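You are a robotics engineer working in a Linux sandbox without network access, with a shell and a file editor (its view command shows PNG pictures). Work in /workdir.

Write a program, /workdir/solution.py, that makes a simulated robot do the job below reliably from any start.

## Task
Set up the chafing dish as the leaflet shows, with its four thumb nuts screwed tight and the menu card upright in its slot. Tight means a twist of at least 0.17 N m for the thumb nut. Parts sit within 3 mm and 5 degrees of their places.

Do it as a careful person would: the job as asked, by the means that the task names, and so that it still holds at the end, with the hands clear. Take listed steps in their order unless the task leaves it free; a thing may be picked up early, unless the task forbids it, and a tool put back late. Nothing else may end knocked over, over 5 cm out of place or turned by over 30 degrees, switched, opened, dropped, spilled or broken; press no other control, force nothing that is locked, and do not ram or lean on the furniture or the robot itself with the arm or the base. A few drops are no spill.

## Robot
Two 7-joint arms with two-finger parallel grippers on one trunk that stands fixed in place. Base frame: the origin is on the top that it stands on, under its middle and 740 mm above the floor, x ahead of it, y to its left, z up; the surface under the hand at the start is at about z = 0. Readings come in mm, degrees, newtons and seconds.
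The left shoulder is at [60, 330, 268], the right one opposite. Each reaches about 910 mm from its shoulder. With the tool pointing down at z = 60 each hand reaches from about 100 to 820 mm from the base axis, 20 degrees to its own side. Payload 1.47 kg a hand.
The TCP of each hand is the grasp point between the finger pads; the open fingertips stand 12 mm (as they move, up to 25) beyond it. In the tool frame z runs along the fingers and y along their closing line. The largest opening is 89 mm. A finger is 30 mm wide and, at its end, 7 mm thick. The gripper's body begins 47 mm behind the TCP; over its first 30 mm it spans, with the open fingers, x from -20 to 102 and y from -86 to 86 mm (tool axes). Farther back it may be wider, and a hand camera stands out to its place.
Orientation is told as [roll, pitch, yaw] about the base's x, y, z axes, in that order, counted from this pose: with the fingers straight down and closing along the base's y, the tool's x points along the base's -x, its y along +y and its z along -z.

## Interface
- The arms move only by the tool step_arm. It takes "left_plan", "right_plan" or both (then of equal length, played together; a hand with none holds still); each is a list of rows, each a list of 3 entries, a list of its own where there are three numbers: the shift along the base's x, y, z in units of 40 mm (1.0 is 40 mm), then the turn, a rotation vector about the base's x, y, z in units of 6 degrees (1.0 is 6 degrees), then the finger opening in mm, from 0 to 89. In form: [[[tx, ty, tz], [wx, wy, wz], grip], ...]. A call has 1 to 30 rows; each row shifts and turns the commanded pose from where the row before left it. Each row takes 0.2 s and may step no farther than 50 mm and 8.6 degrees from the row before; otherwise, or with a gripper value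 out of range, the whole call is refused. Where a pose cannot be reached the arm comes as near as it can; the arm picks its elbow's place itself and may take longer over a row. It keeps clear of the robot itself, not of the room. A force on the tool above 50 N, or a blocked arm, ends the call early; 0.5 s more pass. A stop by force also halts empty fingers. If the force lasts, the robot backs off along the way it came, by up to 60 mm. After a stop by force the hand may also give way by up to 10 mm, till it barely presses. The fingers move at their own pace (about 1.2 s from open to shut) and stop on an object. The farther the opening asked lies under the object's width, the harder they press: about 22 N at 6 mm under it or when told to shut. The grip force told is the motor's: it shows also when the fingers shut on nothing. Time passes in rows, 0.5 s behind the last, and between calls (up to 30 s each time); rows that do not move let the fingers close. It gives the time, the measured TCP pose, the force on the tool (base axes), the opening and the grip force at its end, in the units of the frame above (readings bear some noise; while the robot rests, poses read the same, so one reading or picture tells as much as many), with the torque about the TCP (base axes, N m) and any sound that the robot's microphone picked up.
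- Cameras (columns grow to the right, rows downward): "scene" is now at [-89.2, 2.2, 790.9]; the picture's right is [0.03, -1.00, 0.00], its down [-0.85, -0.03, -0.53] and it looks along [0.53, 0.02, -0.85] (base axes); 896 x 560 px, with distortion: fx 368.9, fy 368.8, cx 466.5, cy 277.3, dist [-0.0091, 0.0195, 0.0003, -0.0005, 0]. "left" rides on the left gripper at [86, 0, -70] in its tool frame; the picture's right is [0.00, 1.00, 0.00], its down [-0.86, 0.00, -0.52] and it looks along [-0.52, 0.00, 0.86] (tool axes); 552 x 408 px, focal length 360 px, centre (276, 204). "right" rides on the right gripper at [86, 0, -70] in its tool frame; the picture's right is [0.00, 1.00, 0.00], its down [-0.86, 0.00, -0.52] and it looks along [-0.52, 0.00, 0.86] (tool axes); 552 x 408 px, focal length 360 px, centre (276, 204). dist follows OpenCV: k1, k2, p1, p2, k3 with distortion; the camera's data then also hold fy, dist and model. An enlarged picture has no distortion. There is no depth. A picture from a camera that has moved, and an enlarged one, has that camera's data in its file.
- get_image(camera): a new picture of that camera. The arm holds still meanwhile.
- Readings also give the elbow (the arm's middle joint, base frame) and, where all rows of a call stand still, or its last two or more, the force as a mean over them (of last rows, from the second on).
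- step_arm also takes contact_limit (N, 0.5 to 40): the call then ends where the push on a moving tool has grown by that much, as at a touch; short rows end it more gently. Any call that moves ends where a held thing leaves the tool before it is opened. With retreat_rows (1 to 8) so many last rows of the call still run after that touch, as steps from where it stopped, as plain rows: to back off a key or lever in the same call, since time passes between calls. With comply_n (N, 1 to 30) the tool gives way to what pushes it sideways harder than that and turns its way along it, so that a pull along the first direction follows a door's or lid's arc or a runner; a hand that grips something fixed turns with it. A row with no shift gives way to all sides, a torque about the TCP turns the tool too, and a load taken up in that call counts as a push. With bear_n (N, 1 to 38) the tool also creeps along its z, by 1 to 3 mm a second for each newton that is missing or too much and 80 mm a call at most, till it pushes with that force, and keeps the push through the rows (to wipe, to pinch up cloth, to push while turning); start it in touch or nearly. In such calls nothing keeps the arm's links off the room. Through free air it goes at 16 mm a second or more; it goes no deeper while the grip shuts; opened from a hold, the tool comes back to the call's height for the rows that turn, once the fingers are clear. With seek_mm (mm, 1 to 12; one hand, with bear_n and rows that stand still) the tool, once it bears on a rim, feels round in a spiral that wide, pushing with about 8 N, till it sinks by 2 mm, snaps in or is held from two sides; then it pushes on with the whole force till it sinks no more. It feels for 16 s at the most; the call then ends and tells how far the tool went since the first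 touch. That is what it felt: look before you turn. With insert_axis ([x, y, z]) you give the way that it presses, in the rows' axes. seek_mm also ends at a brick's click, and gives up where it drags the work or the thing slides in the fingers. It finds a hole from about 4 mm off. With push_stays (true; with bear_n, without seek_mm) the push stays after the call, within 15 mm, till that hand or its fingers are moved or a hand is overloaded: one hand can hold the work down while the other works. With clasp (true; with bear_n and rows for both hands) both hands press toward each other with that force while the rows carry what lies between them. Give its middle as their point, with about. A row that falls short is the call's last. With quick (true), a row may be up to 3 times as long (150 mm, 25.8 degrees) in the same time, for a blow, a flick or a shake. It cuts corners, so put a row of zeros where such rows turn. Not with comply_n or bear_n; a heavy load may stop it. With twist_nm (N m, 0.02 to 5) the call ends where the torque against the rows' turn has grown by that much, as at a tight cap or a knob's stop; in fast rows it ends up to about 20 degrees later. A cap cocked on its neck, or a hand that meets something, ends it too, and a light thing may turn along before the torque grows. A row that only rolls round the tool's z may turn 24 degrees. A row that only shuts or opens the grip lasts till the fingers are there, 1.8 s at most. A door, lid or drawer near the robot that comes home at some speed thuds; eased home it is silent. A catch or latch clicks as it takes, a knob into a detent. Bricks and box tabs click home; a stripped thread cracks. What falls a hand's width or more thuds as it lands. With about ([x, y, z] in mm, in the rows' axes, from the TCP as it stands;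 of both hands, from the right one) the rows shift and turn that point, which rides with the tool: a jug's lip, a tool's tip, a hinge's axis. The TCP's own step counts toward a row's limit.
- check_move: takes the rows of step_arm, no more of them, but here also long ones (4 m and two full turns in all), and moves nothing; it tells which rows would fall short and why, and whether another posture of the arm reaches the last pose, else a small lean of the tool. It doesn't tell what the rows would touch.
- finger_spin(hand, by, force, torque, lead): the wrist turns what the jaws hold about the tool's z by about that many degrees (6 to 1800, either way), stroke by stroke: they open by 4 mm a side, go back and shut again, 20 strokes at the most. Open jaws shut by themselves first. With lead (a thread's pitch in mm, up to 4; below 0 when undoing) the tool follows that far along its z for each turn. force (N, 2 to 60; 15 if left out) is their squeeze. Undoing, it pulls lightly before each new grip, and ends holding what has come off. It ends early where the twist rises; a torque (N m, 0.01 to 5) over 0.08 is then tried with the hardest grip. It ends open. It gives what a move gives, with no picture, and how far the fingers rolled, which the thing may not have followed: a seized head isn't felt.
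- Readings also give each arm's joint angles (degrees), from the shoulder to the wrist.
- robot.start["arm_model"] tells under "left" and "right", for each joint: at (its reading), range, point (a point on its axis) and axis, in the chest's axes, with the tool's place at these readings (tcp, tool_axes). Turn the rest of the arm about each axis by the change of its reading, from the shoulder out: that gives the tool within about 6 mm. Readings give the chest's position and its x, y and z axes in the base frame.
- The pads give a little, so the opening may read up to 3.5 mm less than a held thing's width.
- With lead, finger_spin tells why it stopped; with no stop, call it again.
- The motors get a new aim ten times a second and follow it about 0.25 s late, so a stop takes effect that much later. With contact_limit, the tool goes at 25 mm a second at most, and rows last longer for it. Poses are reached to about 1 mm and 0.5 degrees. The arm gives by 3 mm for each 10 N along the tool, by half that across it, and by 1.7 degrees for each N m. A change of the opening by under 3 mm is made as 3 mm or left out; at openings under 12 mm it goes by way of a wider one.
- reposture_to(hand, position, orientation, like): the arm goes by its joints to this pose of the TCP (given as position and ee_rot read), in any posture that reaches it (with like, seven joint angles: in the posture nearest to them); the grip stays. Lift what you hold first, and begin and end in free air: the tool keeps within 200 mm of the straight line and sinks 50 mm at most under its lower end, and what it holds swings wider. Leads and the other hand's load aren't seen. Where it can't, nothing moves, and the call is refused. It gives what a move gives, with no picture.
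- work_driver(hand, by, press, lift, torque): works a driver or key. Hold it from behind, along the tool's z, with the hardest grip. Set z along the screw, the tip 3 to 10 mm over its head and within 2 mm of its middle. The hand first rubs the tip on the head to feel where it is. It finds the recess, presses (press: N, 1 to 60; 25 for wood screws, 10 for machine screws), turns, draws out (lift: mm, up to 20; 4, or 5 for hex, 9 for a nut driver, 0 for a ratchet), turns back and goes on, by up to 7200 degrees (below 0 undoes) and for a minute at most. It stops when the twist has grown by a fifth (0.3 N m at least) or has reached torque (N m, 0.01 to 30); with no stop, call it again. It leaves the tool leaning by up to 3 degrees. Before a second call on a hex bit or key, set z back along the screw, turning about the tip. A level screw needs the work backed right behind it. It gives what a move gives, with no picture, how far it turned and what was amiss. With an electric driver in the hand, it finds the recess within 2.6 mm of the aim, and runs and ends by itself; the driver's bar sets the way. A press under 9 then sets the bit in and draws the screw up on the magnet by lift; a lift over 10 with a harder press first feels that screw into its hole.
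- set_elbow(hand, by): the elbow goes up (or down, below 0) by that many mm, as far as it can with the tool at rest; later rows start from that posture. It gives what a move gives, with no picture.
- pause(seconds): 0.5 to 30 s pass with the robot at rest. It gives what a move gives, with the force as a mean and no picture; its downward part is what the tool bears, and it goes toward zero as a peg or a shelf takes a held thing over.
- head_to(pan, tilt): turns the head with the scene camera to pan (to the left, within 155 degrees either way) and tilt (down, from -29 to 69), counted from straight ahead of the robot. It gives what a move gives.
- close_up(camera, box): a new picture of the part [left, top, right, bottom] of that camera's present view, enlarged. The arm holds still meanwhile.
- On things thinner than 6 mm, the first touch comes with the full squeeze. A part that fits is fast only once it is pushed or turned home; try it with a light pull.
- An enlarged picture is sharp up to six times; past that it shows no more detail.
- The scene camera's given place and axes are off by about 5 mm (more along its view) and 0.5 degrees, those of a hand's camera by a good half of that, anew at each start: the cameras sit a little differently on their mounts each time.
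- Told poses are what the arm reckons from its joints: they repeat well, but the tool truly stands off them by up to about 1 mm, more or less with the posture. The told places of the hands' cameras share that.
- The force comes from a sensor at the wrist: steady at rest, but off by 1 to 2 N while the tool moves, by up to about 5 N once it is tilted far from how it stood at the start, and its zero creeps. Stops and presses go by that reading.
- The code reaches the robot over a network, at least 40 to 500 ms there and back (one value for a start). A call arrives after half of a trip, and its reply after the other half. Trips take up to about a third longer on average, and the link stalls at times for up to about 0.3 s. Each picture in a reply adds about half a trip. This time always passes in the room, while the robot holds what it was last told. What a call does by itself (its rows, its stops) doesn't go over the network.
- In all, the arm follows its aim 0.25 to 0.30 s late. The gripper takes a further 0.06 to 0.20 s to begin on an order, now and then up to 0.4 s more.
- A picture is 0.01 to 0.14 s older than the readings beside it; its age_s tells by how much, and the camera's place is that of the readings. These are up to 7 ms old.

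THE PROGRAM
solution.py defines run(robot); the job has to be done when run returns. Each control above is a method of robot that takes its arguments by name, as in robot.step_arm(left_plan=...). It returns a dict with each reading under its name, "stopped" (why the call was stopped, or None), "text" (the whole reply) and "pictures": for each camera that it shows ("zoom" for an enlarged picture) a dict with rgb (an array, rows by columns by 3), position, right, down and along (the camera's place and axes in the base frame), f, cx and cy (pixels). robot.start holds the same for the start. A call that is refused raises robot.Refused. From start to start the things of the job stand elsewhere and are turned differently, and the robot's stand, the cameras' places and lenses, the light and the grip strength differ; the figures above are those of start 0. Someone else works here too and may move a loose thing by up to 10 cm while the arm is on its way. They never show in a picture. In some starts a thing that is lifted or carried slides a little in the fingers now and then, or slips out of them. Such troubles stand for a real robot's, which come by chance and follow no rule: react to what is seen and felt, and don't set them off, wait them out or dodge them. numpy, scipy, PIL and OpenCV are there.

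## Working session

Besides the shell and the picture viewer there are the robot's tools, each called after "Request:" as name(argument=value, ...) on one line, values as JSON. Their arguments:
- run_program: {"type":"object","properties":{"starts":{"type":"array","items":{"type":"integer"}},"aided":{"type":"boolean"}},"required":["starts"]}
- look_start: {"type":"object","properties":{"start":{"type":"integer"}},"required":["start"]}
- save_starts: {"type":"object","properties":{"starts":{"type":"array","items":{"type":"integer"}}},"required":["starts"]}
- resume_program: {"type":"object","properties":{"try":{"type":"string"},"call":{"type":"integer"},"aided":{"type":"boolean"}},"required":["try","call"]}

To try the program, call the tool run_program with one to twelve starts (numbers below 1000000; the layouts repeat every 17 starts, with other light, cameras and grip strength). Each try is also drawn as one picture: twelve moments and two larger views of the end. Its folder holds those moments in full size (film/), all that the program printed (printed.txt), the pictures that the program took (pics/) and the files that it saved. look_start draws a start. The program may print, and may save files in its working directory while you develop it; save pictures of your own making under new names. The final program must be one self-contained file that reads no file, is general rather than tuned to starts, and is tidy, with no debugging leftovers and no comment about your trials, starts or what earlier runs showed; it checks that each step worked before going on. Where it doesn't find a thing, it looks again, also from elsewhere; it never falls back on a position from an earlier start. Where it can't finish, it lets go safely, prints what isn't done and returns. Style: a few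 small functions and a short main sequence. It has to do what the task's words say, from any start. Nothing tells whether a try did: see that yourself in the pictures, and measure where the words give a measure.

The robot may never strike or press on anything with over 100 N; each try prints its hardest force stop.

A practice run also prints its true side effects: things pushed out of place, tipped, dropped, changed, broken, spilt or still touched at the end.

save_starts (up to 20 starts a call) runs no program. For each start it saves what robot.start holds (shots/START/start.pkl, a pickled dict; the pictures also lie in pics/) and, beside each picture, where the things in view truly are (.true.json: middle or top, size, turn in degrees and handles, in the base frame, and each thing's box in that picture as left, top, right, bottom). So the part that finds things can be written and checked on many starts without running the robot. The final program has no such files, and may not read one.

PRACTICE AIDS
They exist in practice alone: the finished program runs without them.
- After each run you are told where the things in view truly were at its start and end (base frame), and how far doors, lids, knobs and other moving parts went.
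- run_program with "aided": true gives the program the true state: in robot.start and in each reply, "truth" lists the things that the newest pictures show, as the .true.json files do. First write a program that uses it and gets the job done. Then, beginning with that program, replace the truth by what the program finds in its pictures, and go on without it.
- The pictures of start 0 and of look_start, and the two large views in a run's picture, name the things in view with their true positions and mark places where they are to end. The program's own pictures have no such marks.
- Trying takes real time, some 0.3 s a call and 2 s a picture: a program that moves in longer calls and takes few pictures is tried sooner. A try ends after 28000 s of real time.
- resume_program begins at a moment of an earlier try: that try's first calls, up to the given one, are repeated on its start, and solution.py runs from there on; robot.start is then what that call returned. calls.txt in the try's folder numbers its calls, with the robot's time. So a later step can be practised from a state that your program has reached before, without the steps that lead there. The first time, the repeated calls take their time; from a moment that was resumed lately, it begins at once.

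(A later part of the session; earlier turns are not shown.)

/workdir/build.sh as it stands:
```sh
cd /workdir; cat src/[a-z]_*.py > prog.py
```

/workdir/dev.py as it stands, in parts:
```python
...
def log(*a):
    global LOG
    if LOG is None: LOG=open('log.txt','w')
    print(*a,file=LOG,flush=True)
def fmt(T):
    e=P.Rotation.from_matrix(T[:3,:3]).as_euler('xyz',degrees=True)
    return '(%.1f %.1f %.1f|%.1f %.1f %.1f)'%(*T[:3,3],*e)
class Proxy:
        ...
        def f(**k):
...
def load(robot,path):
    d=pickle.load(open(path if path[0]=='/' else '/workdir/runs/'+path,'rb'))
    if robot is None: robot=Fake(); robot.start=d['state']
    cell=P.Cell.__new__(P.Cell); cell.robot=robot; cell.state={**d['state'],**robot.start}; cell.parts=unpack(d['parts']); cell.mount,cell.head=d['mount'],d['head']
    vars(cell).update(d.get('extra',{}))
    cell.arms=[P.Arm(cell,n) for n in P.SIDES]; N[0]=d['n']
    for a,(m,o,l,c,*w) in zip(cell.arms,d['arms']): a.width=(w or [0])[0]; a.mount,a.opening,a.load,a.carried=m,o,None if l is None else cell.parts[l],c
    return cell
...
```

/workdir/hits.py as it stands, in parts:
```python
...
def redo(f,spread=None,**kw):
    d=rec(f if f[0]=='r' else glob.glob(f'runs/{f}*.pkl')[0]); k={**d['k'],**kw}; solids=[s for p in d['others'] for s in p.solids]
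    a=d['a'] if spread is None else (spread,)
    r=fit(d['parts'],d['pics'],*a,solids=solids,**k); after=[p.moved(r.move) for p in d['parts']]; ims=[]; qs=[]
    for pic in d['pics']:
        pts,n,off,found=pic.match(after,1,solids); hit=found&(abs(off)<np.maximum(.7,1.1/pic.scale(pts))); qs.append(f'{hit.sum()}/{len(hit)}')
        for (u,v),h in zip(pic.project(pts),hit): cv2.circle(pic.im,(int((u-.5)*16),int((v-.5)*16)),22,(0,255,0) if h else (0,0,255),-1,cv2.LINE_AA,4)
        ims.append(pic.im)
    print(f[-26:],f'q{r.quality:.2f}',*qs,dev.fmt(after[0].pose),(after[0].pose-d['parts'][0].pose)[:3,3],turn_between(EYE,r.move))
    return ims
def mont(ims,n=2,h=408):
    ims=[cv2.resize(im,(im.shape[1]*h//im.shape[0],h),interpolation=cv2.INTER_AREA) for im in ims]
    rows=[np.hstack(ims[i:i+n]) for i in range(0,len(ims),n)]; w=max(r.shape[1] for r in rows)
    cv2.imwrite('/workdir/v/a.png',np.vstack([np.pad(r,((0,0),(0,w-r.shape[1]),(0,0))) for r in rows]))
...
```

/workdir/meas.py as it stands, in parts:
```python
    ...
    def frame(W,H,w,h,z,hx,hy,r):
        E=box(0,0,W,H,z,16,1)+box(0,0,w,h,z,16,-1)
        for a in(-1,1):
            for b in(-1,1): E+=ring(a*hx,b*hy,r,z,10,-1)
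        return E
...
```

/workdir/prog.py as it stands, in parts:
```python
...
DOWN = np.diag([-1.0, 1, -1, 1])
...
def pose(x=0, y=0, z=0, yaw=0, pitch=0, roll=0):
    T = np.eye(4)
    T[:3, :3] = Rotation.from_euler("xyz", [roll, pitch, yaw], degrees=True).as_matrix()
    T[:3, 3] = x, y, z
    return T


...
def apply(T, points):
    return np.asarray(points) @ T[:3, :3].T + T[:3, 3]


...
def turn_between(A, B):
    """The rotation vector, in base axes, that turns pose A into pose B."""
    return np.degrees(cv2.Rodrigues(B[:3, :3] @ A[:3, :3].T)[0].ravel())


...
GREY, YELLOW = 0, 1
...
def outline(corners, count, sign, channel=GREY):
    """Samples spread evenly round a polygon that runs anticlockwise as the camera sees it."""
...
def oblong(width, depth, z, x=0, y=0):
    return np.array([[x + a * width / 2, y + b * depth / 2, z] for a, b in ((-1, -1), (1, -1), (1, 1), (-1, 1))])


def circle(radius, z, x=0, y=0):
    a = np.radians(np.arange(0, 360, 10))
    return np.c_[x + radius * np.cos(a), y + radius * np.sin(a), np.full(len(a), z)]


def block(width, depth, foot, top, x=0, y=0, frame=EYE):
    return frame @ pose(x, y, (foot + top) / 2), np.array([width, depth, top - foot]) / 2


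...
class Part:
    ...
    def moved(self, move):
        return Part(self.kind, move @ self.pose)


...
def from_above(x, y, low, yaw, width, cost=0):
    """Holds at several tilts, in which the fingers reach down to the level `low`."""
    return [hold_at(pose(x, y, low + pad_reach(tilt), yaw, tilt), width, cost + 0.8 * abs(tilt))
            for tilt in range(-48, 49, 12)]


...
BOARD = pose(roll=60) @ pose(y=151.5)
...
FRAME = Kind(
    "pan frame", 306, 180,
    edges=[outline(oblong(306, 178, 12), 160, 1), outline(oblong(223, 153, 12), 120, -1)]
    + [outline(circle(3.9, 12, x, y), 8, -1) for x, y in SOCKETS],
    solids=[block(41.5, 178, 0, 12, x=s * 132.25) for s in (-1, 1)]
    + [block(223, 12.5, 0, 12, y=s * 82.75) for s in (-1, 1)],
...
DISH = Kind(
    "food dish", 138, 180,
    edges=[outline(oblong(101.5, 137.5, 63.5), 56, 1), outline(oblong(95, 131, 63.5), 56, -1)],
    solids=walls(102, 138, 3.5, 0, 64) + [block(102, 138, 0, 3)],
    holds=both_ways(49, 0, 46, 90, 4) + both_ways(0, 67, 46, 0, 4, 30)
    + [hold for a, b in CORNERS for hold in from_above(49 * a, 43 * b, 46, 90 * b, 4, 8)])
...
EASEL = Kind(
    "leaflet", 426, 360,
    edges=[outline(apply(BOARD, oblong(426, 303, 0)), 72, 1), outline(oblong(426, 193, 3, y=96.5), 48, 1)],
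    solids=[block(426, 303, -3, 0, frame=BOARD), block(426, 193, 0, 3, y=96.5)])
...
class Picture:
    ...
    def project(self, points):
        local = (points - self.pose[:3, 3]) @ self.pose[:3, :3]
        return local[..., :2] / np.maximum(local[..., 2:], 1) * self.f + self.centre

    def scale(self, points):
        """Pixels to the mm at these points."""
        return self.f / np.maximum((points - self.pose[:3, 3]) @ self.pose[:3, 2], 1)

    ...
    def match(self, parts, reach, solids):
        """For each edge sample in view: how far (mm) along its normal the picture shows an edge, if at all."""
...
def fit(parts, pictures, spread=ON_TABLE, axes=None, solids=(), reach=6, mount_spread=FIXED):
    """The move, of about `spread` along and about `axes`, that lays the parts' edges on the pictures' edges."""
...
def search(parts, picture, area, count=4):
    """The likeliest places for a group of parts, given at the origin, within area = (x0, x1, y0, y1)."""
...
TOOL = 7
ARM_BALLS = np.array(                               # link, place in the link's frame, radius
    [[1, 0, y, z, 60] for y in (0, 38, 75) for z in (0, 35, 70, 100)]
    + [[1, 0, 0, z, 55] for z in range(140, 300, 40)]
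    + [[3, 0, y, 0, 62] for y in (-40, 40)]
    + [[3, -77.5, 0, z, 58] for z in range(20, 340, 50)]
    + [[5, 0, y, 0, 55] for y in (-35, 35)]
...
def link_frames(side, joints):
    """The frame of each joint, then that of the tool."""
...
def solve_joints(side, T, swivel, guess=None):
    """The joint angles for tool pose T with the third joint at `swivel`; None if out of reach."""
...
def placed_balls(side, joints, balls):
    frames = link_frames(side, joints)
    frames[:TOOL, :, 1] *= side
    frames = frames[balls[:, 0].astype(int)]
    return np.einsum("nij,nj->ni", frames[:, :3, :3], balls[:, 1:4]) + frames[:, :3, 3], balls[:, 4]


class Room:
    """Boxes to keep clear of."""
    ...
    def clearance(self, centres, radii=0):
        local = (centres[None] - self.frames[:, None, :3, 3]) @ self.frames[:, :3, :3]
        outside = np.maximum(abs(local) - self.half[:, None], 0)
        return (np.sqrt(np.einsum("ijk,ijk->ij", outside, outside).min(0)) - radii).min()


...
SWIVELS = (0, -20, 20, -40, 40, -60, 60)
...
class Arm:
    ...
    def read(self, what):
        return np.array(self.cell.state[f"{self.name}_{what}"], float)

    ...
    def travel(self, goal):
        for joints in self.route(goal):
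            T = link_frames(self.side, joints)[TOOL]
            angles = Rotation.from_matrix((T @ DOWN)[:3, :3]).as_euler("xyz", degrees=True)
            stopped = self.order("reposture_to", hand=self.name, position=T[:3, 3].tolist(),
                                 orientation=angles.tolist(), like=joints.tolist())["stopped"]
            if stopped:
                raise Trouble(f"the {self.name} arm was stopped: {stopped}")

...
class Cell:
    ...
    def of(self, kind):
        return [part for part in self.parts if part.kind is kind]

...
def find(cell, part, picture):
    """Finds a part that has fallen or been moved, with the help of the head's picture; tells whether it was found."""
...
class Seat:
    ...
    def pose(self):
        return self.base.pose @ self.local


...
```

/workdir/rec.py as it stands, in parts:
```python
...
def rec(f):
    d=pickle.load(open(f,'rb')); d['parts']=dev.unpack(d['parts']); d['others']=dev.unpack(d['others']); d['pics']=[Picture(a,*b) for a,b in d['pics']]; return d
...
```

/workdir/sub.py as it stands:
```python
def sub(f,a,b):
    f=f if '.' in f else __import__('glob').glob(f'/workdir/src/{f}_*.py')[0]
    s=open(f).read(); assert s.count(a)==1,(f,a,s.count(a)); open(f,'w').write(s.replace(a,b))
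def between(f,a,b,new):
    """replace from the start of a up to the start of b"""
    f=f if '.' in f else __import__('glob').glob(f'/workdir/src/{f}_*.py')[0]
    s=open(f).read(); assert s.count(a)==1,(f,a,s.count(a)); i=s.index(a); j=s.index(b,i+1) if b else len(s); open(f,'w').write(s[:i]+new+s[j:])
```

```bash
cd /workdir && export OMP_NUM_THREADS=1 && python - <<'EOF'
import dev; from prog import *
for r in ('025_start40','025_start41'):
    cell=dev.load(None,r+'/s/frame.pkl'); arm=cell.arms[1]; f=cell.of(FRAME)[0]; e=cell.of(EASEL)[0]
    print(r,'easel',dev.fmt(e.pose),'top corners',apply(e.pose@BOARD,oblong(426,303,0))[2:].round())
    room=Room(e.solids)
    for name,(x,y,yaw,w) in dict(end=(132.25,0,90,41.5),side=(0,82.75,0,12.5),side2=(0,-82.75,0,12.5),side3=(70,82.75,0,12.5)).items():
      for flip in (0,180):
        for h in from_above(x,y,0.7,yaw+flip,w):
            T=f.pose@h.grasp; out=[]
            for sw in SWIVELS:
                q=solve_joints(1,T,sw)
                if q is not None: out.append(f'{sw}:{room.clearance(*placed_balls(1,q,ARM_BALLS)):.0f}')
            if out: print(' ',name,flip,dev.fmt(h.grasp@DOWN),*out)
EOF
```

```text
025_start40 easel (390.2 -277.2 0.0|-0.0 -0.0 132.5) top corners [[ 135. -223.  262.]
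 [ 422. -537.  262.]]
  end 0 (132.2 1.8 27.0|0.0 12.0 90.0) 0:-7 -20:-5 20:-12 -40:-8 40:-18 -60:-20 60:-28
  end 0 (132.2 3.6 28.5|-0.0 24.0 90.0) 0:1 -20:8 20:-4 -40:2 40:-12 -60:-12 60:-35
  end 0 (132.2 5.1 28.7|-0.0 36.0 90.0) 0:4 -20:13 20:-2 -40:7 40:-10 -60:-10 60:-28
  end 0 (132.2 6.5 27.7|-0.0 48.0 90.0) 0:4 -20:13 20:-1 -40:8 -60:-10 60:-26
  end 180 (132.2 6.5 27.7|0.0 -48.0 -90.0) 0:4 -20:13 20:-1 -40:8 -60:-10
  end 180 (132.2 5.1 28.7|0.0 -36.0 -90.0) 0:4 -20:13 20:-2 -40:7 40:-10 -60:-10
  end 180 (132.2 3.6 28.5|0.0 -24.0 -90.0) 0:1 -20:8 20:-4 -40:2 40:-12 -60:-12
  end 180 (132.2 1.8 27.0|0.0 -12.0 -90.0) 0:-7 -20:-5 20:-12 -40:-8 40:-18 -60:-20
  side 0 (2.1 82.8 28.2|0.0 12.0 0.0) 0:-18 -20:-20 20:-21 -40:-27 40:-27 -60:-34 60:-35
  side 0 (4.0 82.8 29.6|0.0 24.0 0.0) 0:-8 -20:-5 20:-12 -40:-9 40:-17 -60:-23 60:-29
  side 0 (5.8 82.8 29.7|0.0 36.0 0.0) 0:-4 -20:1 20:-9 -40:-4 40:-14 -60:-21 60:-31
  side 0 (7.4 82.8 28.5|0.0 48.0 0.0) 0:-3 -20:2 20:-8 -40:-2 40:-14 -60:-23 60:-35
  side 180 (7.4 82.8 28.5|0.0 -48.0 180.0) 0:-3 -20:2 20:-8 -40:-2 40:-14 -60:-23 60:-35
  side 180 (5.8 82.8 29.7|0.0 -36.0 180.0) 0:-4 -20:1 20:-9 -40:-4 40:-14 -60:-21 60:-31
  side 180 (4.0 82.8 29.6|0.0 -24.0 180.0) 0:-8 -20:-5 20:-12 -40:-9 40:-17 -60:-23 60:-29
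  side 180 (2.1 82.8 28.2|0.0 -12.0 180.0) 0:-18 -20:-20 20:-21 -40:-27 40:-27 -60:-34 60:-35
  side3 0 (70.0 82.8 25.6|0.0 0.0 0.0) 0:-11 -20:-10 20:-14 -40:-16 40:-19 -60:-23 60:-28
  side3 0 (72.1 82.8 28.2|0.0 12.0 0.0) 0:-1 -20:5 20:-6 -40:1 40:-12 -60:-13 60:-19
  side3 0 (74.0 82.8 29.6|0.0 24.0 0.0) 0:4 -20:14 20:-2 -40:8 40:-8 -60:-11 60:-16
  side3 0 (75.8 82.8 29.7|0.0 36.0 0.0) 0:7 -20:18 20:-0 -40:11 40:-7 -60:-12 60:-16
  side3 0 (77.4 82.8 28.5|0.0 48.0 0.0) 0:8 -20:19 20:-0 -40:11 40:-8 -60:-15 60:-17
  side3 180 (77.4 82.8 28.5|0.0 -48.0 180.0) 0:8 -20:19 20:-0 -40:11 40:-8 -60:-15 60:-17
  side3 180 (75.8 82.8 29.7|0.0 -36.0 180.0) 0:7 -20:18 20:-0 -40:11 40:-7 -60:-12 60:-16
  side3 180 (74.0 82.8 29.6|0.0 -24.0 180.0) 0:4 -20:14 20:-2 -40:8 40:-8 -60:-11 60:-16
  side3 180 (72.1 82.8 28.2|0.0 -12.0 180.0) 0:-1 -20:5 20:-6 -40:1 40:-12 -60:-13 60:-19
  side3 180 (70.0 82.8 25.6|0.0 0.0 180.0) 0:-11 -20:-10 20:-14 -40:-16 40:-19 -60:-23 60:-28
025_start41 easel (392.7 -292.9 -0.0|-0.0 -0.0 133.9) top corners [[ 136. -245.  262.]
 [ 431. -551.  262.]]
  end 0 (132.2 0.0 24.4|0.0 0.0 90.0) 0:-24 -20:-22 20:-30
  end 0 (132.2 1.8 27.0|0.0 12.0 90.0) 0:-9 -20:-1 20:-15 -40:-9 40:-23 -60:-21 60:-29
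  end 0 (132.2 3.6 28.5|-0.0 24.0 90.0) 0:-4 -20:5 20:-14 -40:-1 40:-21 -60:-16 60:-25
  end 0 (132.2 5.1 28.7|-0.0 36.0 90.0) 0:-2 -20:7 20:-14 -40:3 40:-21 -60:-14 60:-23
  end 0 (132.2 6.5 27.7|-0.0 48.0 90.0) 0:-3 -20:6 20:-14 -40:3 40:-20 -60:-16 60:-42
  end 180 (132.2 6.5 27.7|0.0 -48.0 -90.0) 0:-3 -20:6 20:-14 -40:3 40:-20 -60:-16 60:-42
  end 180 (132.2 5.1 28.7|0.0 -36.0 -90.0) 0:-2 -20:7 20:-14 -40:3 40:-21 -60:-14 60:-23
  end 180 (132.2 3.6 28.5|0.0 -24.0 -90.0) 0:-4 -20:5 20:-14 -40:-1 40:-21 -60:-16 60:-25
  end 180 (132.2 1.8 27.0|0.0 -12.0 -90.0) 0:-9 -20:-1 20:-15 -40:-9 40:-23 -60:-21 60:-29
  end 180 (132.2 0.0 24.4|0.0 0.0 -90.0) 0:-24 -20:-22 20:-30
  side 0 (2.1 82.8 28.2|0.0 12.0 0.0) 0:-26 -20:-25 20:-28 -40:-27 40:-32 -60:-37 60:-38
  side 0 (4.0 82.8 29.6|0.0 24.0 0.0) 0:-15 -20:-10 20:-19 -40:-14 40:-24 -60:-29 60:-42
  side 0 (5.8 82.8 29.7|0.0 36.0 0.0) 0:-11 -20:-3 20:-18 -40:-9 40:-23 -60:-29 60:-31
  side 0 (7.4 82.8 28.5|0.0 48.0 0.0) 0:-10 -20:-2 20:-17 -40:-7 40:-22 -60:-34 60:-30
  side 180 (7.4 82.8 28.5|0.0 -48.0 180.0) 0:-10 -20:-2 20:-17 -40:-7 40:-22 -60:-34 60:-30
  side 180 (5.8 82.8 29.7|0.0 -36.0 180.0) 0:-11 -20:-3 20:-18 -40:-9 40:-23 -60:-29 60:-31
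  side 180 (4.0 82.8 29.6|0.0 -24.0 180.0) 0:-15 -20:-10 20:-19 -40:-14 40:-24 -60:-29 60:-42
  side 180 (2.1 82.8 28.2|0.0 -12.0 180.0) 0:-26 -20:-25 20:-28 -40:-27 40:-32 -60:-37 60:-38
  side3 0 (70.0 82.8 25.6|0.0 0.0 0.0) 0:-18 -20:-15 20:-20 -40:-16 40:-25 -60:-29 60:-35
  side3 0 (72.1 82.8 28.2|0.0 12.0 0.0) 0:-7 -20:1 20:-16 -40:-3 40:-21 -60:-18 60:-25
  side3 0 (74.0 82.8 29.6|0.0 24.0 0.0) 0:-1 -20:9 20:-14 -40:5 40:-20 -60:-17 60:-23
  side3 0 (75.8 82.8 29.7|0.0 36.0 0.0) 0:1 -20:11 20:-12 -40:8 40:-19 -60:-20 60:-23
  side3 0 (77.4 82.8 28.5|0.0 48.0 0.0) 0:3 -20:11 20:-10 -40:9 40:-19 -60:-24 60:-23
  side3 180 (77.4 82.8 28.5|0.0 -48.0 180.0) 0:3 -20:11 20:-10 -40:9 40:-19 -60:-24 60:-23
  side3 180 (75.8 82.8 29.7|0.0 -36.0 180.0) 0:1 -20:11 20:-12 -40:8 40:-19 -60:-20 60:-23
  side3 180 (74.0 82.8 29.6|0.0 -24.0 180.0) 0:-1 -20:9 20:-14 -40:5 40:-20 -60:-17 60:-23
  side3 180 (72.1 82.8 28.2|0.0 -12.0 180.0) 0:-7 -20:1 20:-16 -40:-3 40:-21 -60:-18 60:-25
  side3 180 (70.0 82.8 25.6|0.0 0.0 180.0) 0:-18 -20:-15 20:-20 -40:-16 40:-25 -60:-29 60:-35
```

View /workdir/runs/025_start40/film.png

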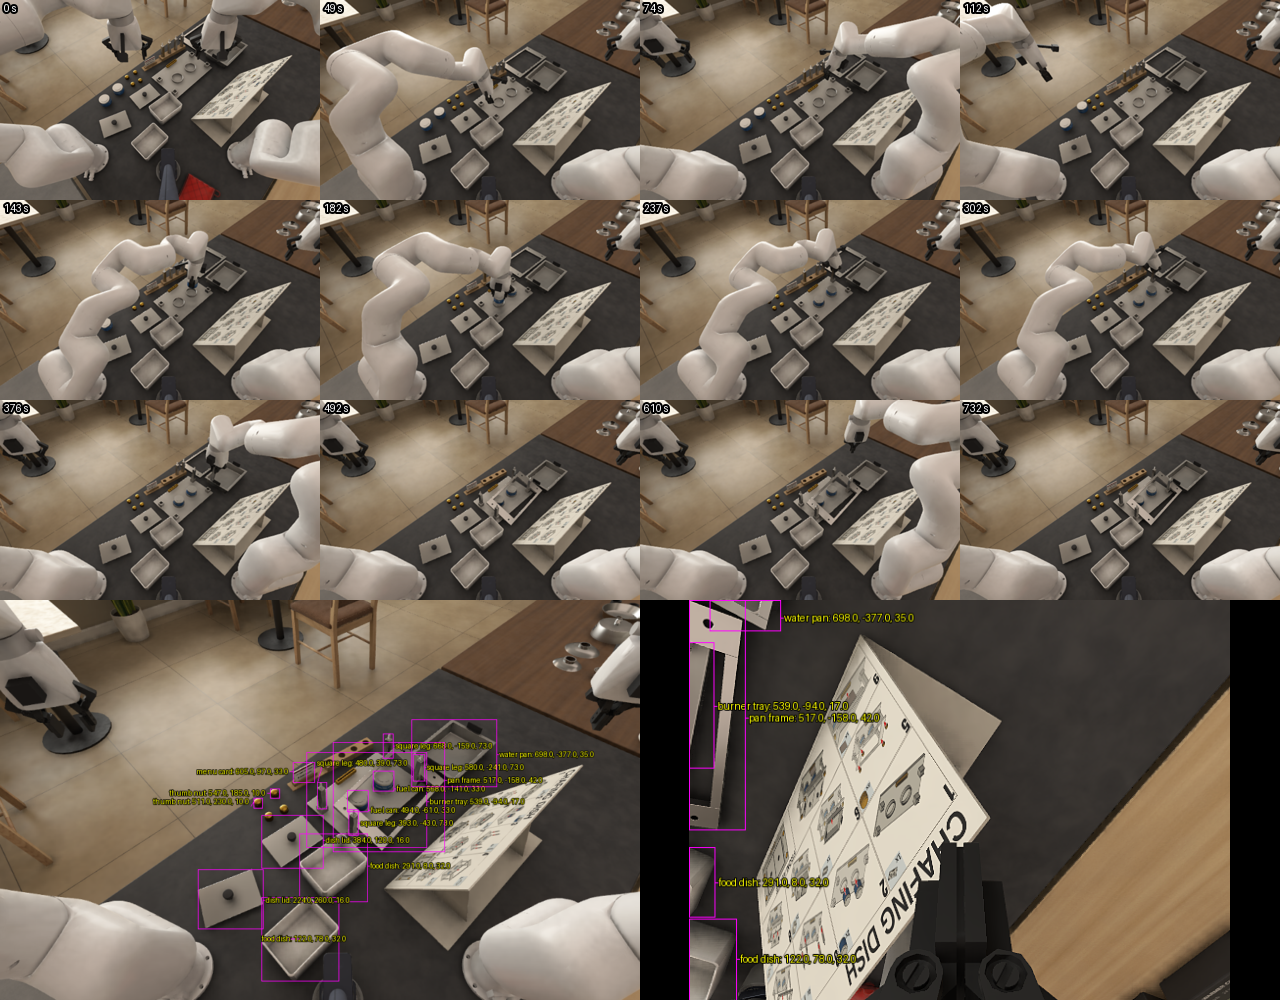

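```bash
cd /workdir && sed -n '283,288p' runs/025_start40/calls.txt | cut -c1-400; grep -c LEANT runs/*/log.txt | grep -v ':0'; grep -l "leant" runs/*/log.txt; python - <<'EOF'
import json,glob
for i in range(17):
    T=json.load(open(f'/workdir/shots/{i}/pics/000_scene.true.json'))['things']
    print(i,[(t['name'][-7:],t['centre'][:2],t['yaw']) for t in T if t['name'] in('pan frame','water pan','burner tray') or 'leaf' in t['name'] or 'easel' in t['name']])
EOF
```

```text
283 467.1 s step_arm
284 467.2 s close_up
285 468.8 s step_arm
286 469.0 s close_up
287 470.6 s step_arm
288 472.6 s step_arm
runs/021_start4/log.txt:3
runs/025_start40/log.txt:4
runs/025_start41/log.txt:8
runs/013_start0/log.txt
runs/013_start3/log.txt
runs/021_start4/log.txt
runs/025_start40/log.txt
runs/025_start41/log.txt
0 [('er tray', [525.0, -119.0], 138.0), ('n frame', [891.0, -307.0], 139.0), ('ter pan', [684.0, -392.0], 133.0)]
1 [('er tray', [567.0, 108.0], 88.0), ('n frame', [691.0, -251.0], 90.0), ('ter pan', [480.0, -203.0], 89.0)]
2 [('er tray', [522.0, -91.0], 134.0), ('n frame', [909.0, -268.0], 134.0), ('ter pan', [695.0, -391.0], 143.0)]
3 [('er tray', [524.0, -118.0], 132.0), ('n frame', [858.0, -268.0], 139.0), ('ter pan', [692.0, -432.0], 134.0)]
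4 [('er tray', [556.0, -86.0], 139.0), ('n frame', [880.0, -277.0], 135.0), ('ter pan', [709.0, -426.0], 141.0)]
5 [('er tray', [543.0, 113.0], 91.0), ('n frame', [674.0, -273.0], 93.0), ('ter pan', [476.0, -209.0], 90.0)]
6 [('er tray', [539.0, -94.0], 133.0), ('n frame', [870.0, -260.0], 133.0), ('ter pan', [695.0, -374.0], 136.0)]
7 [('er tray', [531.0, -95.0], 136.0), ('n frame', [874.0, -317.0], 137.0), ('ter pan', [697.0, -437.0], 133.0)]
8 [('er tray', [566.0, -86.0], 140.0), ('n frame', [866.0, -264.0], 138.0), ('ter pan', [727.0, -404.0], 134.0)]
9 [('er tray', [528.0, -102.0], 128.0), ('n frame', [890.0, -272.0], 138.0), ('ter pan', [714.0, -397.0], 138.0)]
10 [('er tray', [573.0, -90.0], 135.0), ('n frame', [903.0, -290.0], 136.0), ('ter pan', [723.0, -409.0], 135.0)]
11 [('er tray', [539.0, -98.0], 134.0), ('n frame', [887.0, -310.0], 131.0), ('ter pan', [716.0, -428.0], 134.0)]
12 [('er tray', [530.0, -110.0], 144.0), ('n frame', [894.0, -260.0], 133.0), ('ter pan', [696.0, -395.0], 130.0)]
13 [('er tray', [551.0, 93.0], 84.0), ('n frame', [675.0, -245.0], 90.0), ('ter pan', [467.0, -260.0], 93.0)]
14 [('er tray', [537.0, -117.0], 131.0), ('n frame', [900.0, -285.0], 135.0), ('ter pan', [709.0, -410.0], 142.0)]
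15 [('er tray', [545.0, -101.0], 133.0), ('n frame', [872.0, -249.0], 136.0), ('ter pan', [717.0, -405.0], 127.0)]
16 [('er tray', [549.0, -81.0], 140.0), ('n frame', [903.0, -270.0], 133.0), ('ter pan', [710.0, -404.0], 133.0)]
```

```bash
cd /workdir && export OMP_NUM_THREADS=1 && cat > /tmp/t.py <<'EOF'
import dev,glob,re,os; from prog import *
def follow(side,q,T):
    q=np.array(q,float); T0=link_frames(side,q)[TOOL]
    for s in np.linspace(0,1,21)[1:]:
        G=T0.copy(); G[:3,3]=T0[:3,3]*(1-s)+T[:3,3]*s; G[:3,:3]=cv2.Rodrigues(np.radians(turn_between(T0,T))*s)[0]@T0[:3,:3]
        for _ in range(3):
            F=link_frames(side,q); miss=np.r_[G[:3,3]-F[TOOL,:3,3],200*np.radians(turn_between(F[TOOL],G))]
            ax=np.array([F[i,:3,1] if i%2 else side*F[i,:3,2] for i in range(7)])
            J=np.vstack([np.cross(ax,F[TOOL,:3,3]-F[:7,:3,3]).T,200*ax.T]); q+=np.degrees(np.linalg.pinv(J)@miss)
    return q
for r in sorted(glob.glob('runs/02*/s/frame.pkl')+glob.glob('runs/019*/s/*.pkl')):
    run=r.split('/')[1]
    if 'frame' not in r: continue
    cell=dev.load(None,r[5:]); e=cell.of(EASEL)
    if not e: continue
    e=e[0]; room=Room(e.solids); L=open(f'runs/{run}/log.txt').read()
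    i=L.find('PLAN pan frame right')
    if i<0: continue
    print(run,dev.fmt(e.pose),L[i:i+80].split('\n')[0][20:])
    q=None;n=0
    for m in re.finditer(r'#(\d+) (\w+) (.*?)\n +t\S+ (\[.*?\]) (\[.*?\])(.*)',L[i:]):
        T=pose(*eval(m[4]),*eval(m[5])[::-1])@DOWN
        if m[2]=='reposture_to':
            if n: break
            q=follow(1,eval(re.search(r'lik=(\[.*?\])',m[3])[1]),T)
        else:
            n+=1;q=follow(1,q,T); c,rad=placed_balls(1,q,ARM_BALLS); cl=[room.clearance(c[k:k+1],rad[k]) for k in range(len(c))]; k=np.argmin(cl)
            print('  ',m[1],T[2,3],q.round(),round(cl[k],1),ARM_BALLS[k],re.findall('leant.*',m[6]))
EOF
python /tmp/t.py 2>&1 || PYTHONPATH=. python /tmp/t.py
```

```text
020_start9 (450.3 -323.5 -0.0|-0.0 0.0 140.4)  56 [132.25, 0, 0.7, 90] tilt 24 [  7.  49.   0.  68.  22.  
   203 127.9 [  7.  49.  -0.  68.  22.  47. -54.] 31.2 [  1.   0.   0. 100.  60.] []
   205 51.0 [  7.  55.   1.  70.  24.  38. -57.] 20.9 [  1.   0.   0. 100.  60.] []
   207 27.4 [  7.  57.   1.  70.  23.  37. -57.] 16.5 [  1.   0.   0. 100.  60.] []
   208 28.2 [  7.  57.   1.  70.  23.  37. -57.] 16.7 [  1.   0.   0. 100.  60.] []
   210 62.8 [  8.  54.   1.  70.  23.  40. -56.] 22.9 [  1.   0.   0. 100.  60.] []
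021_start4 (345.4 -224.8 -0.0|0.0 -0.0 128.5)  60 [132.25, 0, 0.7, 90] tilt 24 [  8.  47.   0.  72.  21.  
   134 128.0 [  8.  47.  -0.  71.  21.  44. -50.] 15.8 [ 1.  0. 75. 70. 60.] []
   136 50.9 [  8.  54.   1.  73.  22.  36. -53.] 8.2 [ 1.  0. 75. 70. 60.] []
   138 28.4 [  8.  56.   2.  73.  23.  34. -53.] 5.7 [ 1.  0. 75. 70. 60.] ['leant on something, up to 10 N']
   139 29.3 [  8.  56.   2.  73.  23.  34. -53.] 5.9 [ 1.  0. 75. 70. 60.] ['leant on something, up to 13 N']
   141 63.8 [  8.  52.   1.  73.  22.  37. -52.] 9.7 [ 1.  0. 75. 70. 60.] ['leant on something, up to 7 N']
021_start5 (315.8 -24.1 -0.0|0.0 -0.0 76.3)  29 [-132.25, 0, 0.7, 90] tilt 0 [-7. 35.  0. 85.  0. 60. -9
   135 124.7 [ -7.  36.   0.  84.   0.  60. -10.] 17.0 [ 1.  0. 75.  0. 60.] []
   137 46.1 [-7. 42. -0. 88. -0. 50. -9.] 15.3 [ 1.  0. 75. 35. 60.] []
   139 23.4 [ -7.  44.   0.  87.   0.  49. -10.] 14.6 [ 1.  0. 75. 35. 60.] []
   140 24.9 [-7. 44.  0. 87.  0. 49. -9.] 14.7 [ 1.  0. 75. 35. 60.] []
   142 58.5 [-7. 41. -0. 87. -0. 53. -9.] 15.6 [ 1.  0. 75. 35. 60.] []
021_start9 (450.8 -324.1 0.0|-0.0 0.0 140.6)  56 [132.25, 0, 0.7, 90] tilt 24 [  7.  49.   0.  68.  22.  
   138 128.5 [  8.  49.  -0.  68.  22.  47. -54.] 31.3 [  1.   0.   0. 100.  60.] []
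   140 50.2 [  7.  55.   1.  70.  23.  39. -57.] 20.5 [  1.   0.   0. 100.  60.] []
   142 27.6 [  7.  57.   2.  70.  24.  37. -58.] 16.6 [  1.   0.   0. 100.  60.] []
   143 28.4 [  7.  57.   2.  70.  24.  37. -58.] 16.9 [  1.   0.   0. 100.  60.] []
   145 62.9 [  7.  54.   1.  70.  23.  40. -56.] 22.6 [  1.   0.   0. 100.  60.] []
025_start35 (321.4 69.7 0.0|0.0 0.0 76.7)  16 (-132.2 0.0 24.4|0.0 0.0 90.0) [-5. 37.  0. 82.  0. 61. 
   207 124.6 [-5. 37. -0. 82. -0. 61. -5.] 102.3 [ 1.  0. 75. 35. 60.] []
   209 45.8 [-5. 43.  0. 85.  0. 51. -5.] 101.4 [ 1.  0. 75. 35. 60.] []
   211 23.8 [-5. 46. -0. 85. -0. 50. -5.] 101.0 [ 1.  0. 75. 35. 60.] []
   212 25.0 [-5. 46. -0. 85. -0. 50. -5.] 101.1 [ 1.  0. 75. 35. 60.] []
   214 59.2 [-5. 42. -0. 84. -0. 53. -5.] 101.5 [ 1.  0. 75. 35. 60.] []
025_start40 (390.2 -277.2 0.0|-0.0 -0.0 132.5)  65 (132.2 3.6 28.5|-0.0 24.0 90.0) [ 23.  47. -20.  74.  39
   283 128.4 [ 23.  47. -20.  74.  39.  46. -56.] 20.3 [ 1.  0. 75. 70. 60.] []
   285 50.4 [ 22.  54. -17.  74.  42.  39. -60.] 9.6 [ 1.  0. 75. 70. 60.] ['leant on something, up to 7 N']
   287 29.2 [ 22.  56. -16.  74.  43.  37. -60.] 6.8 [  1.   0.  75. 100.  60.] ['leant on something, up to 19 N']
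   288 28.6 [ 21.  56. -16.  74.  43.  37. -61.] 6.4 [  1.   0.  75. 100.  60.] ['leant on something, up to 20 N']
   290 62.4 [ 22.  53. -17.  74.  42.  40. -59.] 11.6 [ 1.  0. 75. 70. 60.] ['leant on something, up to 19 N']
025_start41 (392.7 -292.9 -0.0|-0.0 -0.0 133.9)  67 (132.2 3.6 28.5|-0.0 24.0 90.0) [ 18.  44. -20.  77.  41
   229 128.3 [ 18.  45. -20.  77.  41.  48. -66.] 16.3 [ 1.  0. 38. 70. 60.] []
   231 50.3 [ 16.  52. -17.  76.  45.  42. -71.] 4.9 [ 1.  0. 75. 70. 60.] ['leant on something, up to 9 N']
   233 29.7 [ 16.  54. -16.  76.  46.  40. -72.] 2.1 [ 1.  0. 75. 70. 60.] ['leant on something, up to 22 N']
   234 29.5 [ 16.  55. -16.  76.  46.  40. -71.] 2.0 [ 1.  0. 75. 70. 60.] ['leant on something, up to 24 N']
   236 63.6 [ 16.  51. -17.  76.  44.  43. -70.] 6.7 [ 1.  0. 75. 70. 60.] ['leant on something, up to 23 N']
025_start47 (348.4 -28.8 0.0|0.0 0.0 93.6)  16 (-132.2 0.0 24.4|0.0 0.0 90.0) [-4. 34.  0. 87. -0. 59. 
   208 124.1 [-4. 34.  0. 87.  0. 59. -4.] 62.2 [ 1.  0. 75. 70. 60.] []
   210 45.7 [-4. 40. -0. 91. -0. 49. -5.] 54.5 [  1.   0.  75. 100.  60.] []
   212 25.1 [-4. 42.  0. 91.  0. 47. -5.] 51.2 [  1.   0.  75. 100.  60.] []
   213 25.3 [-5. 42.  0. 91.  0. 47. -5.] 51.3 [  1.   0.  75. 100.  60.] []
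   215 59.7 [-4. 39.  0. 90.  0. 51. -5.] 56.3 [ 1.  0. 75. 70. 60.] []
```

```bash
cd /workdir && export OMP_NUM_THREADS=1 && cat > /tmp/e.py <<'EOF'
from sub import *
sub('b','''def block(width''','''def rounded(width, depth, z, radius):
    ring = circle(radius, z)
    return ring + np.sign(ring.round(6)) * [width / 2 - radius, depth / 2 - radius, 0]


def block(width''')
sub('b','''    edges=[outline(oblong(101.5, 137.5, 63.5), 56, 1), outline(oblong(95, 131, 63.5), 56, -1)],
''','''    edges=[outline(rounded(95, 131, 63.5, 7), 56, -1)],
    hulls=[(np.r_[rounded(101.5, 137.5, 0.5, 10), rounded(101.5, 137.5, 63.5, 10)], 72, 1, GREY)],
''')
EOF
python /tmp/e.py; sh build.sh; N=3 H=380 python hits.py 025_start47/o/0404_dish 025_start47/o/0409_dish 025_start47/o/0441_dish 025_start35/o/0437_dish 025_start35/o/0432_dish 025_start41/o/0515_dish; ls runs/025_start47/o | grep dish | tr '\n' ' '
```

```text
025_start47/o/0404_dish q0.58 67/121 (352.0 522.4 0.0|0.0 0.0 158.3) [-1.05 -3.92  0.  ] [-0.   -0.    0.71]
0404_dish.pkl 0406_dish.pkl 0409_dish.pkl 0441_dish.pkl 0455_dish.pkl 0457_dish.pkl 0459_dish.pkl 0461_dish.pkl 0464_dish.pkl 0580_dish.pkl 0582_dish.pkl 0585_dish.pkl 0698_dish.pkl 0700_dish.pkl 0703_dish.pkl 0734_dish.pkl 0739_dish.pkl 0754_dish.pkl 0756_dish.pkl 0759_dish.pkl 0779_dish.pkl Traceback (most recent call last):
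  File "/workdir/hits.py", line 18, in <module>
    if __name__=='__main__': mont([im for f in sys.argv[1:] for im in redo(f)],int(os.environ.get('N',2)),int(os.environ.get('H',408)))
                                                                      ~~~~^^^
  File "/workdir/hits.py", line 7, in redo
    r=fit(d['parts'],d['pics'],*a,solids=solids,**k); after=[p.moved(r.move) for p in d['parts']]; ims=[]; qs=[]
  File "/workdir/dev.py", line 49, in fit
    LAST[0]=_fit(*a,**k); LAST.append(LAST[0]); return LAST[0]
            ~~~~^^^^^^^^
TypeError: fit() got multiple values for argument 'solids'
```

View /workdir/v/a.png

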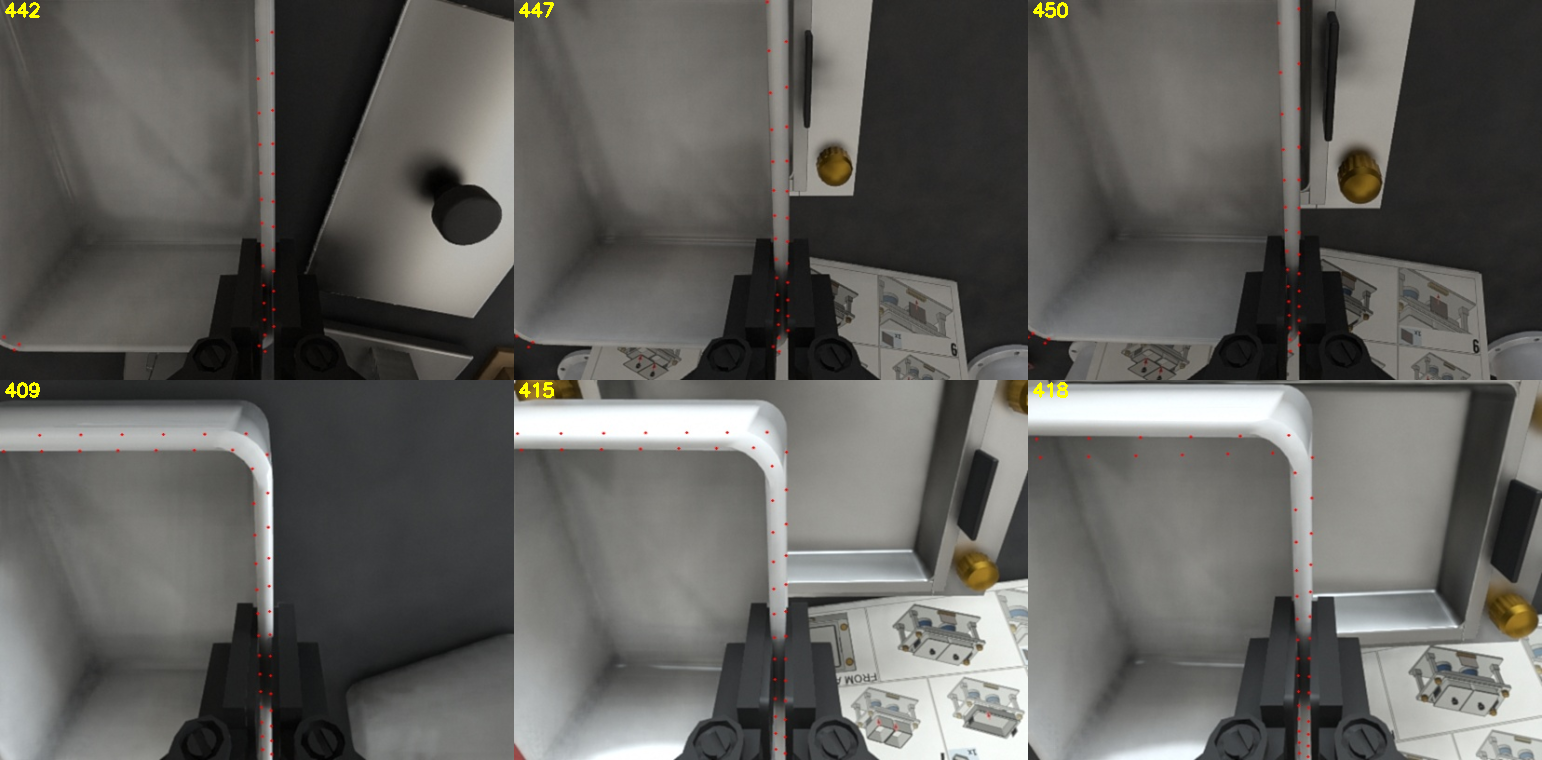

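```bash
cd /workdir && export OMP_NUM_THREADS=1 && python - <<'EOF'
from sub import *
sub('hits.py',"""    a=d['a'] if spread is None else (spread,)
    r=fit(d['parts'],d['pics'],*a,solids=solids,**k)""","""    k={**dict(zip(('spread','axes','reach'),d['a'])),**k}
    if spread is not None: k['spread']=spread
    r=fit(d['parts'],d['pics'],solids=solids,**k)""")
EOF
N=3 H=380 python hits.py 025_start47/o/0404_dish 025_start47/o/0409_dish 025_start47/o/0441_dish 025_start35/o/0437_dish 025_start35/o/0432_dish 025_start41/o/0515_dish
```

```text
025_start47/o/0404_dish q0.58 67/121 (352.0 522.4 0.0|0.0 0.0 158.3) [-1.05 -3.92  0.  ] [-0.   -0.    0.71]
025_start47/o/0409_dish q0.67 39/55 (351.7 521.9 -0.3|0.0 0.4 157.7) [-0.06 -1.4  -0.34] [-0.15 -0.36  0.15]
025_start47/o/0441_dish q0.61 72/119 (540.5 146.1 84.1|-0.0 -0.2 84.8) [-2.37  0.07  0.11] [ 0.22 -0.04  0.01]
025_start35/o/0437_dish q0.92 82/86 (473.7 360.5 0.0|-0.0 -0.0 13.8) [-1.23 -1.96  0.  ] [-0.   -0.    0.18]
025_start35/o/0432_dish q0.76 85/118 (559.1 161.3 84.5|0.0 0.0 -91.0) [0.15 0.23 0.46] [ 0.05 -0.02  0.24]
025_start41/o/0515_dish q0.66 59/91 (490.2 -61.8 84.5|0.0 -0.1 137.1) [3.25 1.16 0.49] [0.07 0.1  1.04]
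```

View /workdir/v/a.png

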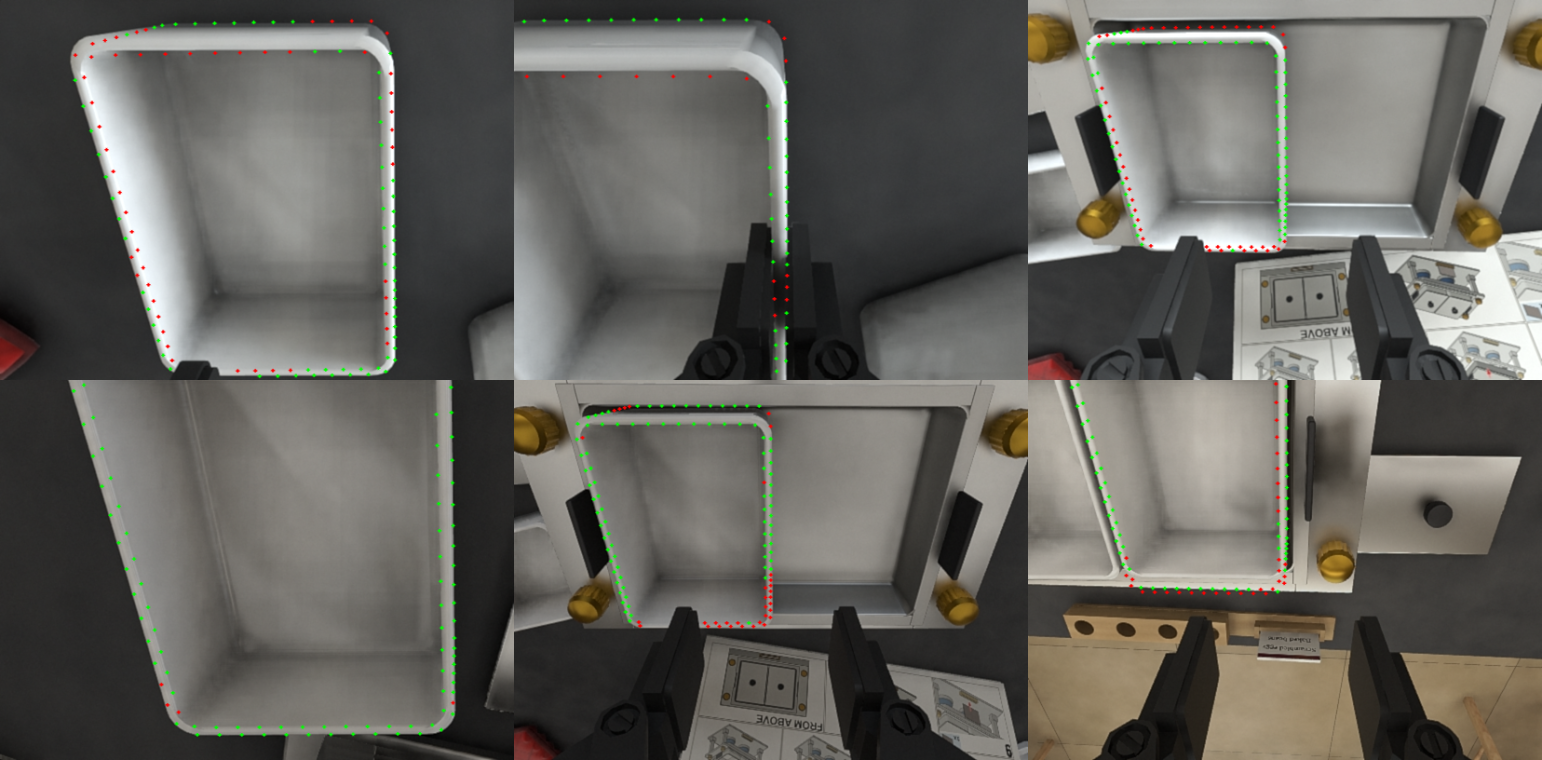

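```bash
cd /workdir && export OMP_NUM_THREADS=1 && cat > /tmp/t.py <<'EOF'
from rec import *
R=[rec(f) for f in sorted(glob.glob('runs/025*/o/*_dish.pkl')+glob.glob('runs/02[12]*/o/*_dish.pkl'))]
R=[d for d in R if d['parts'][0].pose[2,3]<1 and d['parts'][0].kind is DISH and len(d['parts'])==1][::2]
print(len(R))
def setk(p):
    DISH.edges=[outline(rounded(p['iw'],p['iw']+36,p['iz'],p['ir']),56,-1)]
    DISH.hulls=[(np.r_[rounded(p['bw'],p['bw']+36,p['bz'],p['br']),rounded(p['ow'],p['ow']+36,p['oz'],p['or'])],72,1,GREY)]
p=dict(iw=95,iz=63.5,ir=7,bw=101.5,bz=.5,br=10,ow=101.5,oz=63.5); p['or']=10
def S(d): return [s for q in d['others'] for s in q.solids]
def refitall():
    for d in R:
        r=fit(d['parts'],d['pics'],solids=S(d),reach=5); d['parts']=[d['parts'][0].moved(r.move)]
def score():
    t=0
    for d in R:
        pts,n,off,found=d['pics'][0].match(d['parts'],1.5,[]); t+=(found*np.exp(-(off/.5)**2)).mean()
    return t/len(R)
for it in range(3):
    setk(p); refitall(); best=score(); print(best)
    for k,st in dict(bw=2,br=3,iw=.5,ow=.5,ir=2,iz=.5,oz=.5,**{'or':2}).items():
        for sgn in (-1,1):
            while True:
                q={**p,k:p[k]+sgn*st/(1+(it>1))}; setk(q); s=score()
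                if s>best+1e-3: best,p=s,q
                else: break
    print(p,best)
EOF
PYTHONPATH=. python /tmp/t.py
```

```text
Traceback (most recent call last):
  File "/tmp/t.py", line 1, in <module>
    from rec import *
  File "/workdir/rec.py", line 2, in <module>
    import dev,pickle,glob,sys,cv2,numpy as np
  File "/workdir/dev.py", line 3, in <module>
    import numpy as np, cv2
ModuleNotFoundError: No module named 'cv2'
```

```bash
cd /workdir && export OMP_NUM_THREADS=1 && python /tmp/t.py
```

```text
27
0.49298625635689824
{'iw': 95, 'iz': 63.5, 'ir': 7, 'bw': 101.5, 'bz': 0.5, 'br': 7.0, 'ow': 101.5, 'oz': 63.5, 'or': 10} 0.495400100528006
0.49323473614609636
{'iw': 95, 'iz': 63.5, 'ir': 7, 'bw': 101.5, 'bz': 0.5, 'br': 7.0, 'ow': 101.5, 'oz': 63.5, 'or': 10} 0.49323473614609636
0.4929838572485061
{'iw': 95, 'iz': 63.25, 'ir': 6.0, 'bw': 101.5, 'bz': 0.5, 'br': 7.0, 'ow': 101.75, 'oz': 63.5, 'or': 10} 0.4987942031458158
```

```bash
cd /workdir && export OMP_NUM_THREADS=1 && ls runs/025_start47/o/*make.pkl runs/025_start35/o/*make.pkl; python - <<'EOF'
from hits import *
ims=[]
for f in ['runs/025_start35/o/0483_make.pkl','runs/025_start47/o/0568_make.pkl']:
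    d=rec(f); t=min(d['truth'],key=lambda a:norm(a[0]-d['a'][0])); part=Part(DISH,pose(t[0][0],t[0][1],0,t[1]))
    r=fit([part],d['pics'][1:],NEAR); part=part.moved(r.move); print(t,dev.fmt(part.pose),r.quality)
    for pic in d['pics'][:3]:
        pts,n,off,found=pic.match([part],1,[]); hit=found&(abs(off)<np.maximum(.7,1.1/pic.scale(pts)))
        for (u,v),h in zip(pic.project(pts),hit): cv2.circle(pic.im,(int((u-.5)*16),int((v-.5)*16)),14,(0,255,0) if h else (0,0,255),-1,cv2.LINE_AA,4)
        uv=pic.project(part.corners); a,b=(uv.min(0)-15).astype(int).clip(0),(uv.max(0)+15).astype(int)
        ims.append(cv2.resize(pic.im[a[1]:b[1],a[0]:b[0]],None,fx=2,fy=2,interpolation=cv2.INTER_CUBIC))
mont(ims,3,420)
EOF
```

```text
runs/025_start35/o/0483_make.pkl
runs/025_start35/o/0506_make.pkl
runs/025_start47/o/0444_make.pkl
runs/025_start47/o/0568_make.pkl
runs/025_start47/o/0686_make.pkl
runs/025_start47/o/0742_make.pkl
runs/025_start47/o/0826_make.pkl
((498.0, -202.0, 32.0), -90.0, 0) (498.9 -201.3 0.0|-0.0 0.0 -90.3) 0.6986301369863014
((495.0, -256.0, 32.0), -84.0, 0) (495.6 -255.2 0.0|0.0 0.0 -83.7) 0.4820936639118457
```

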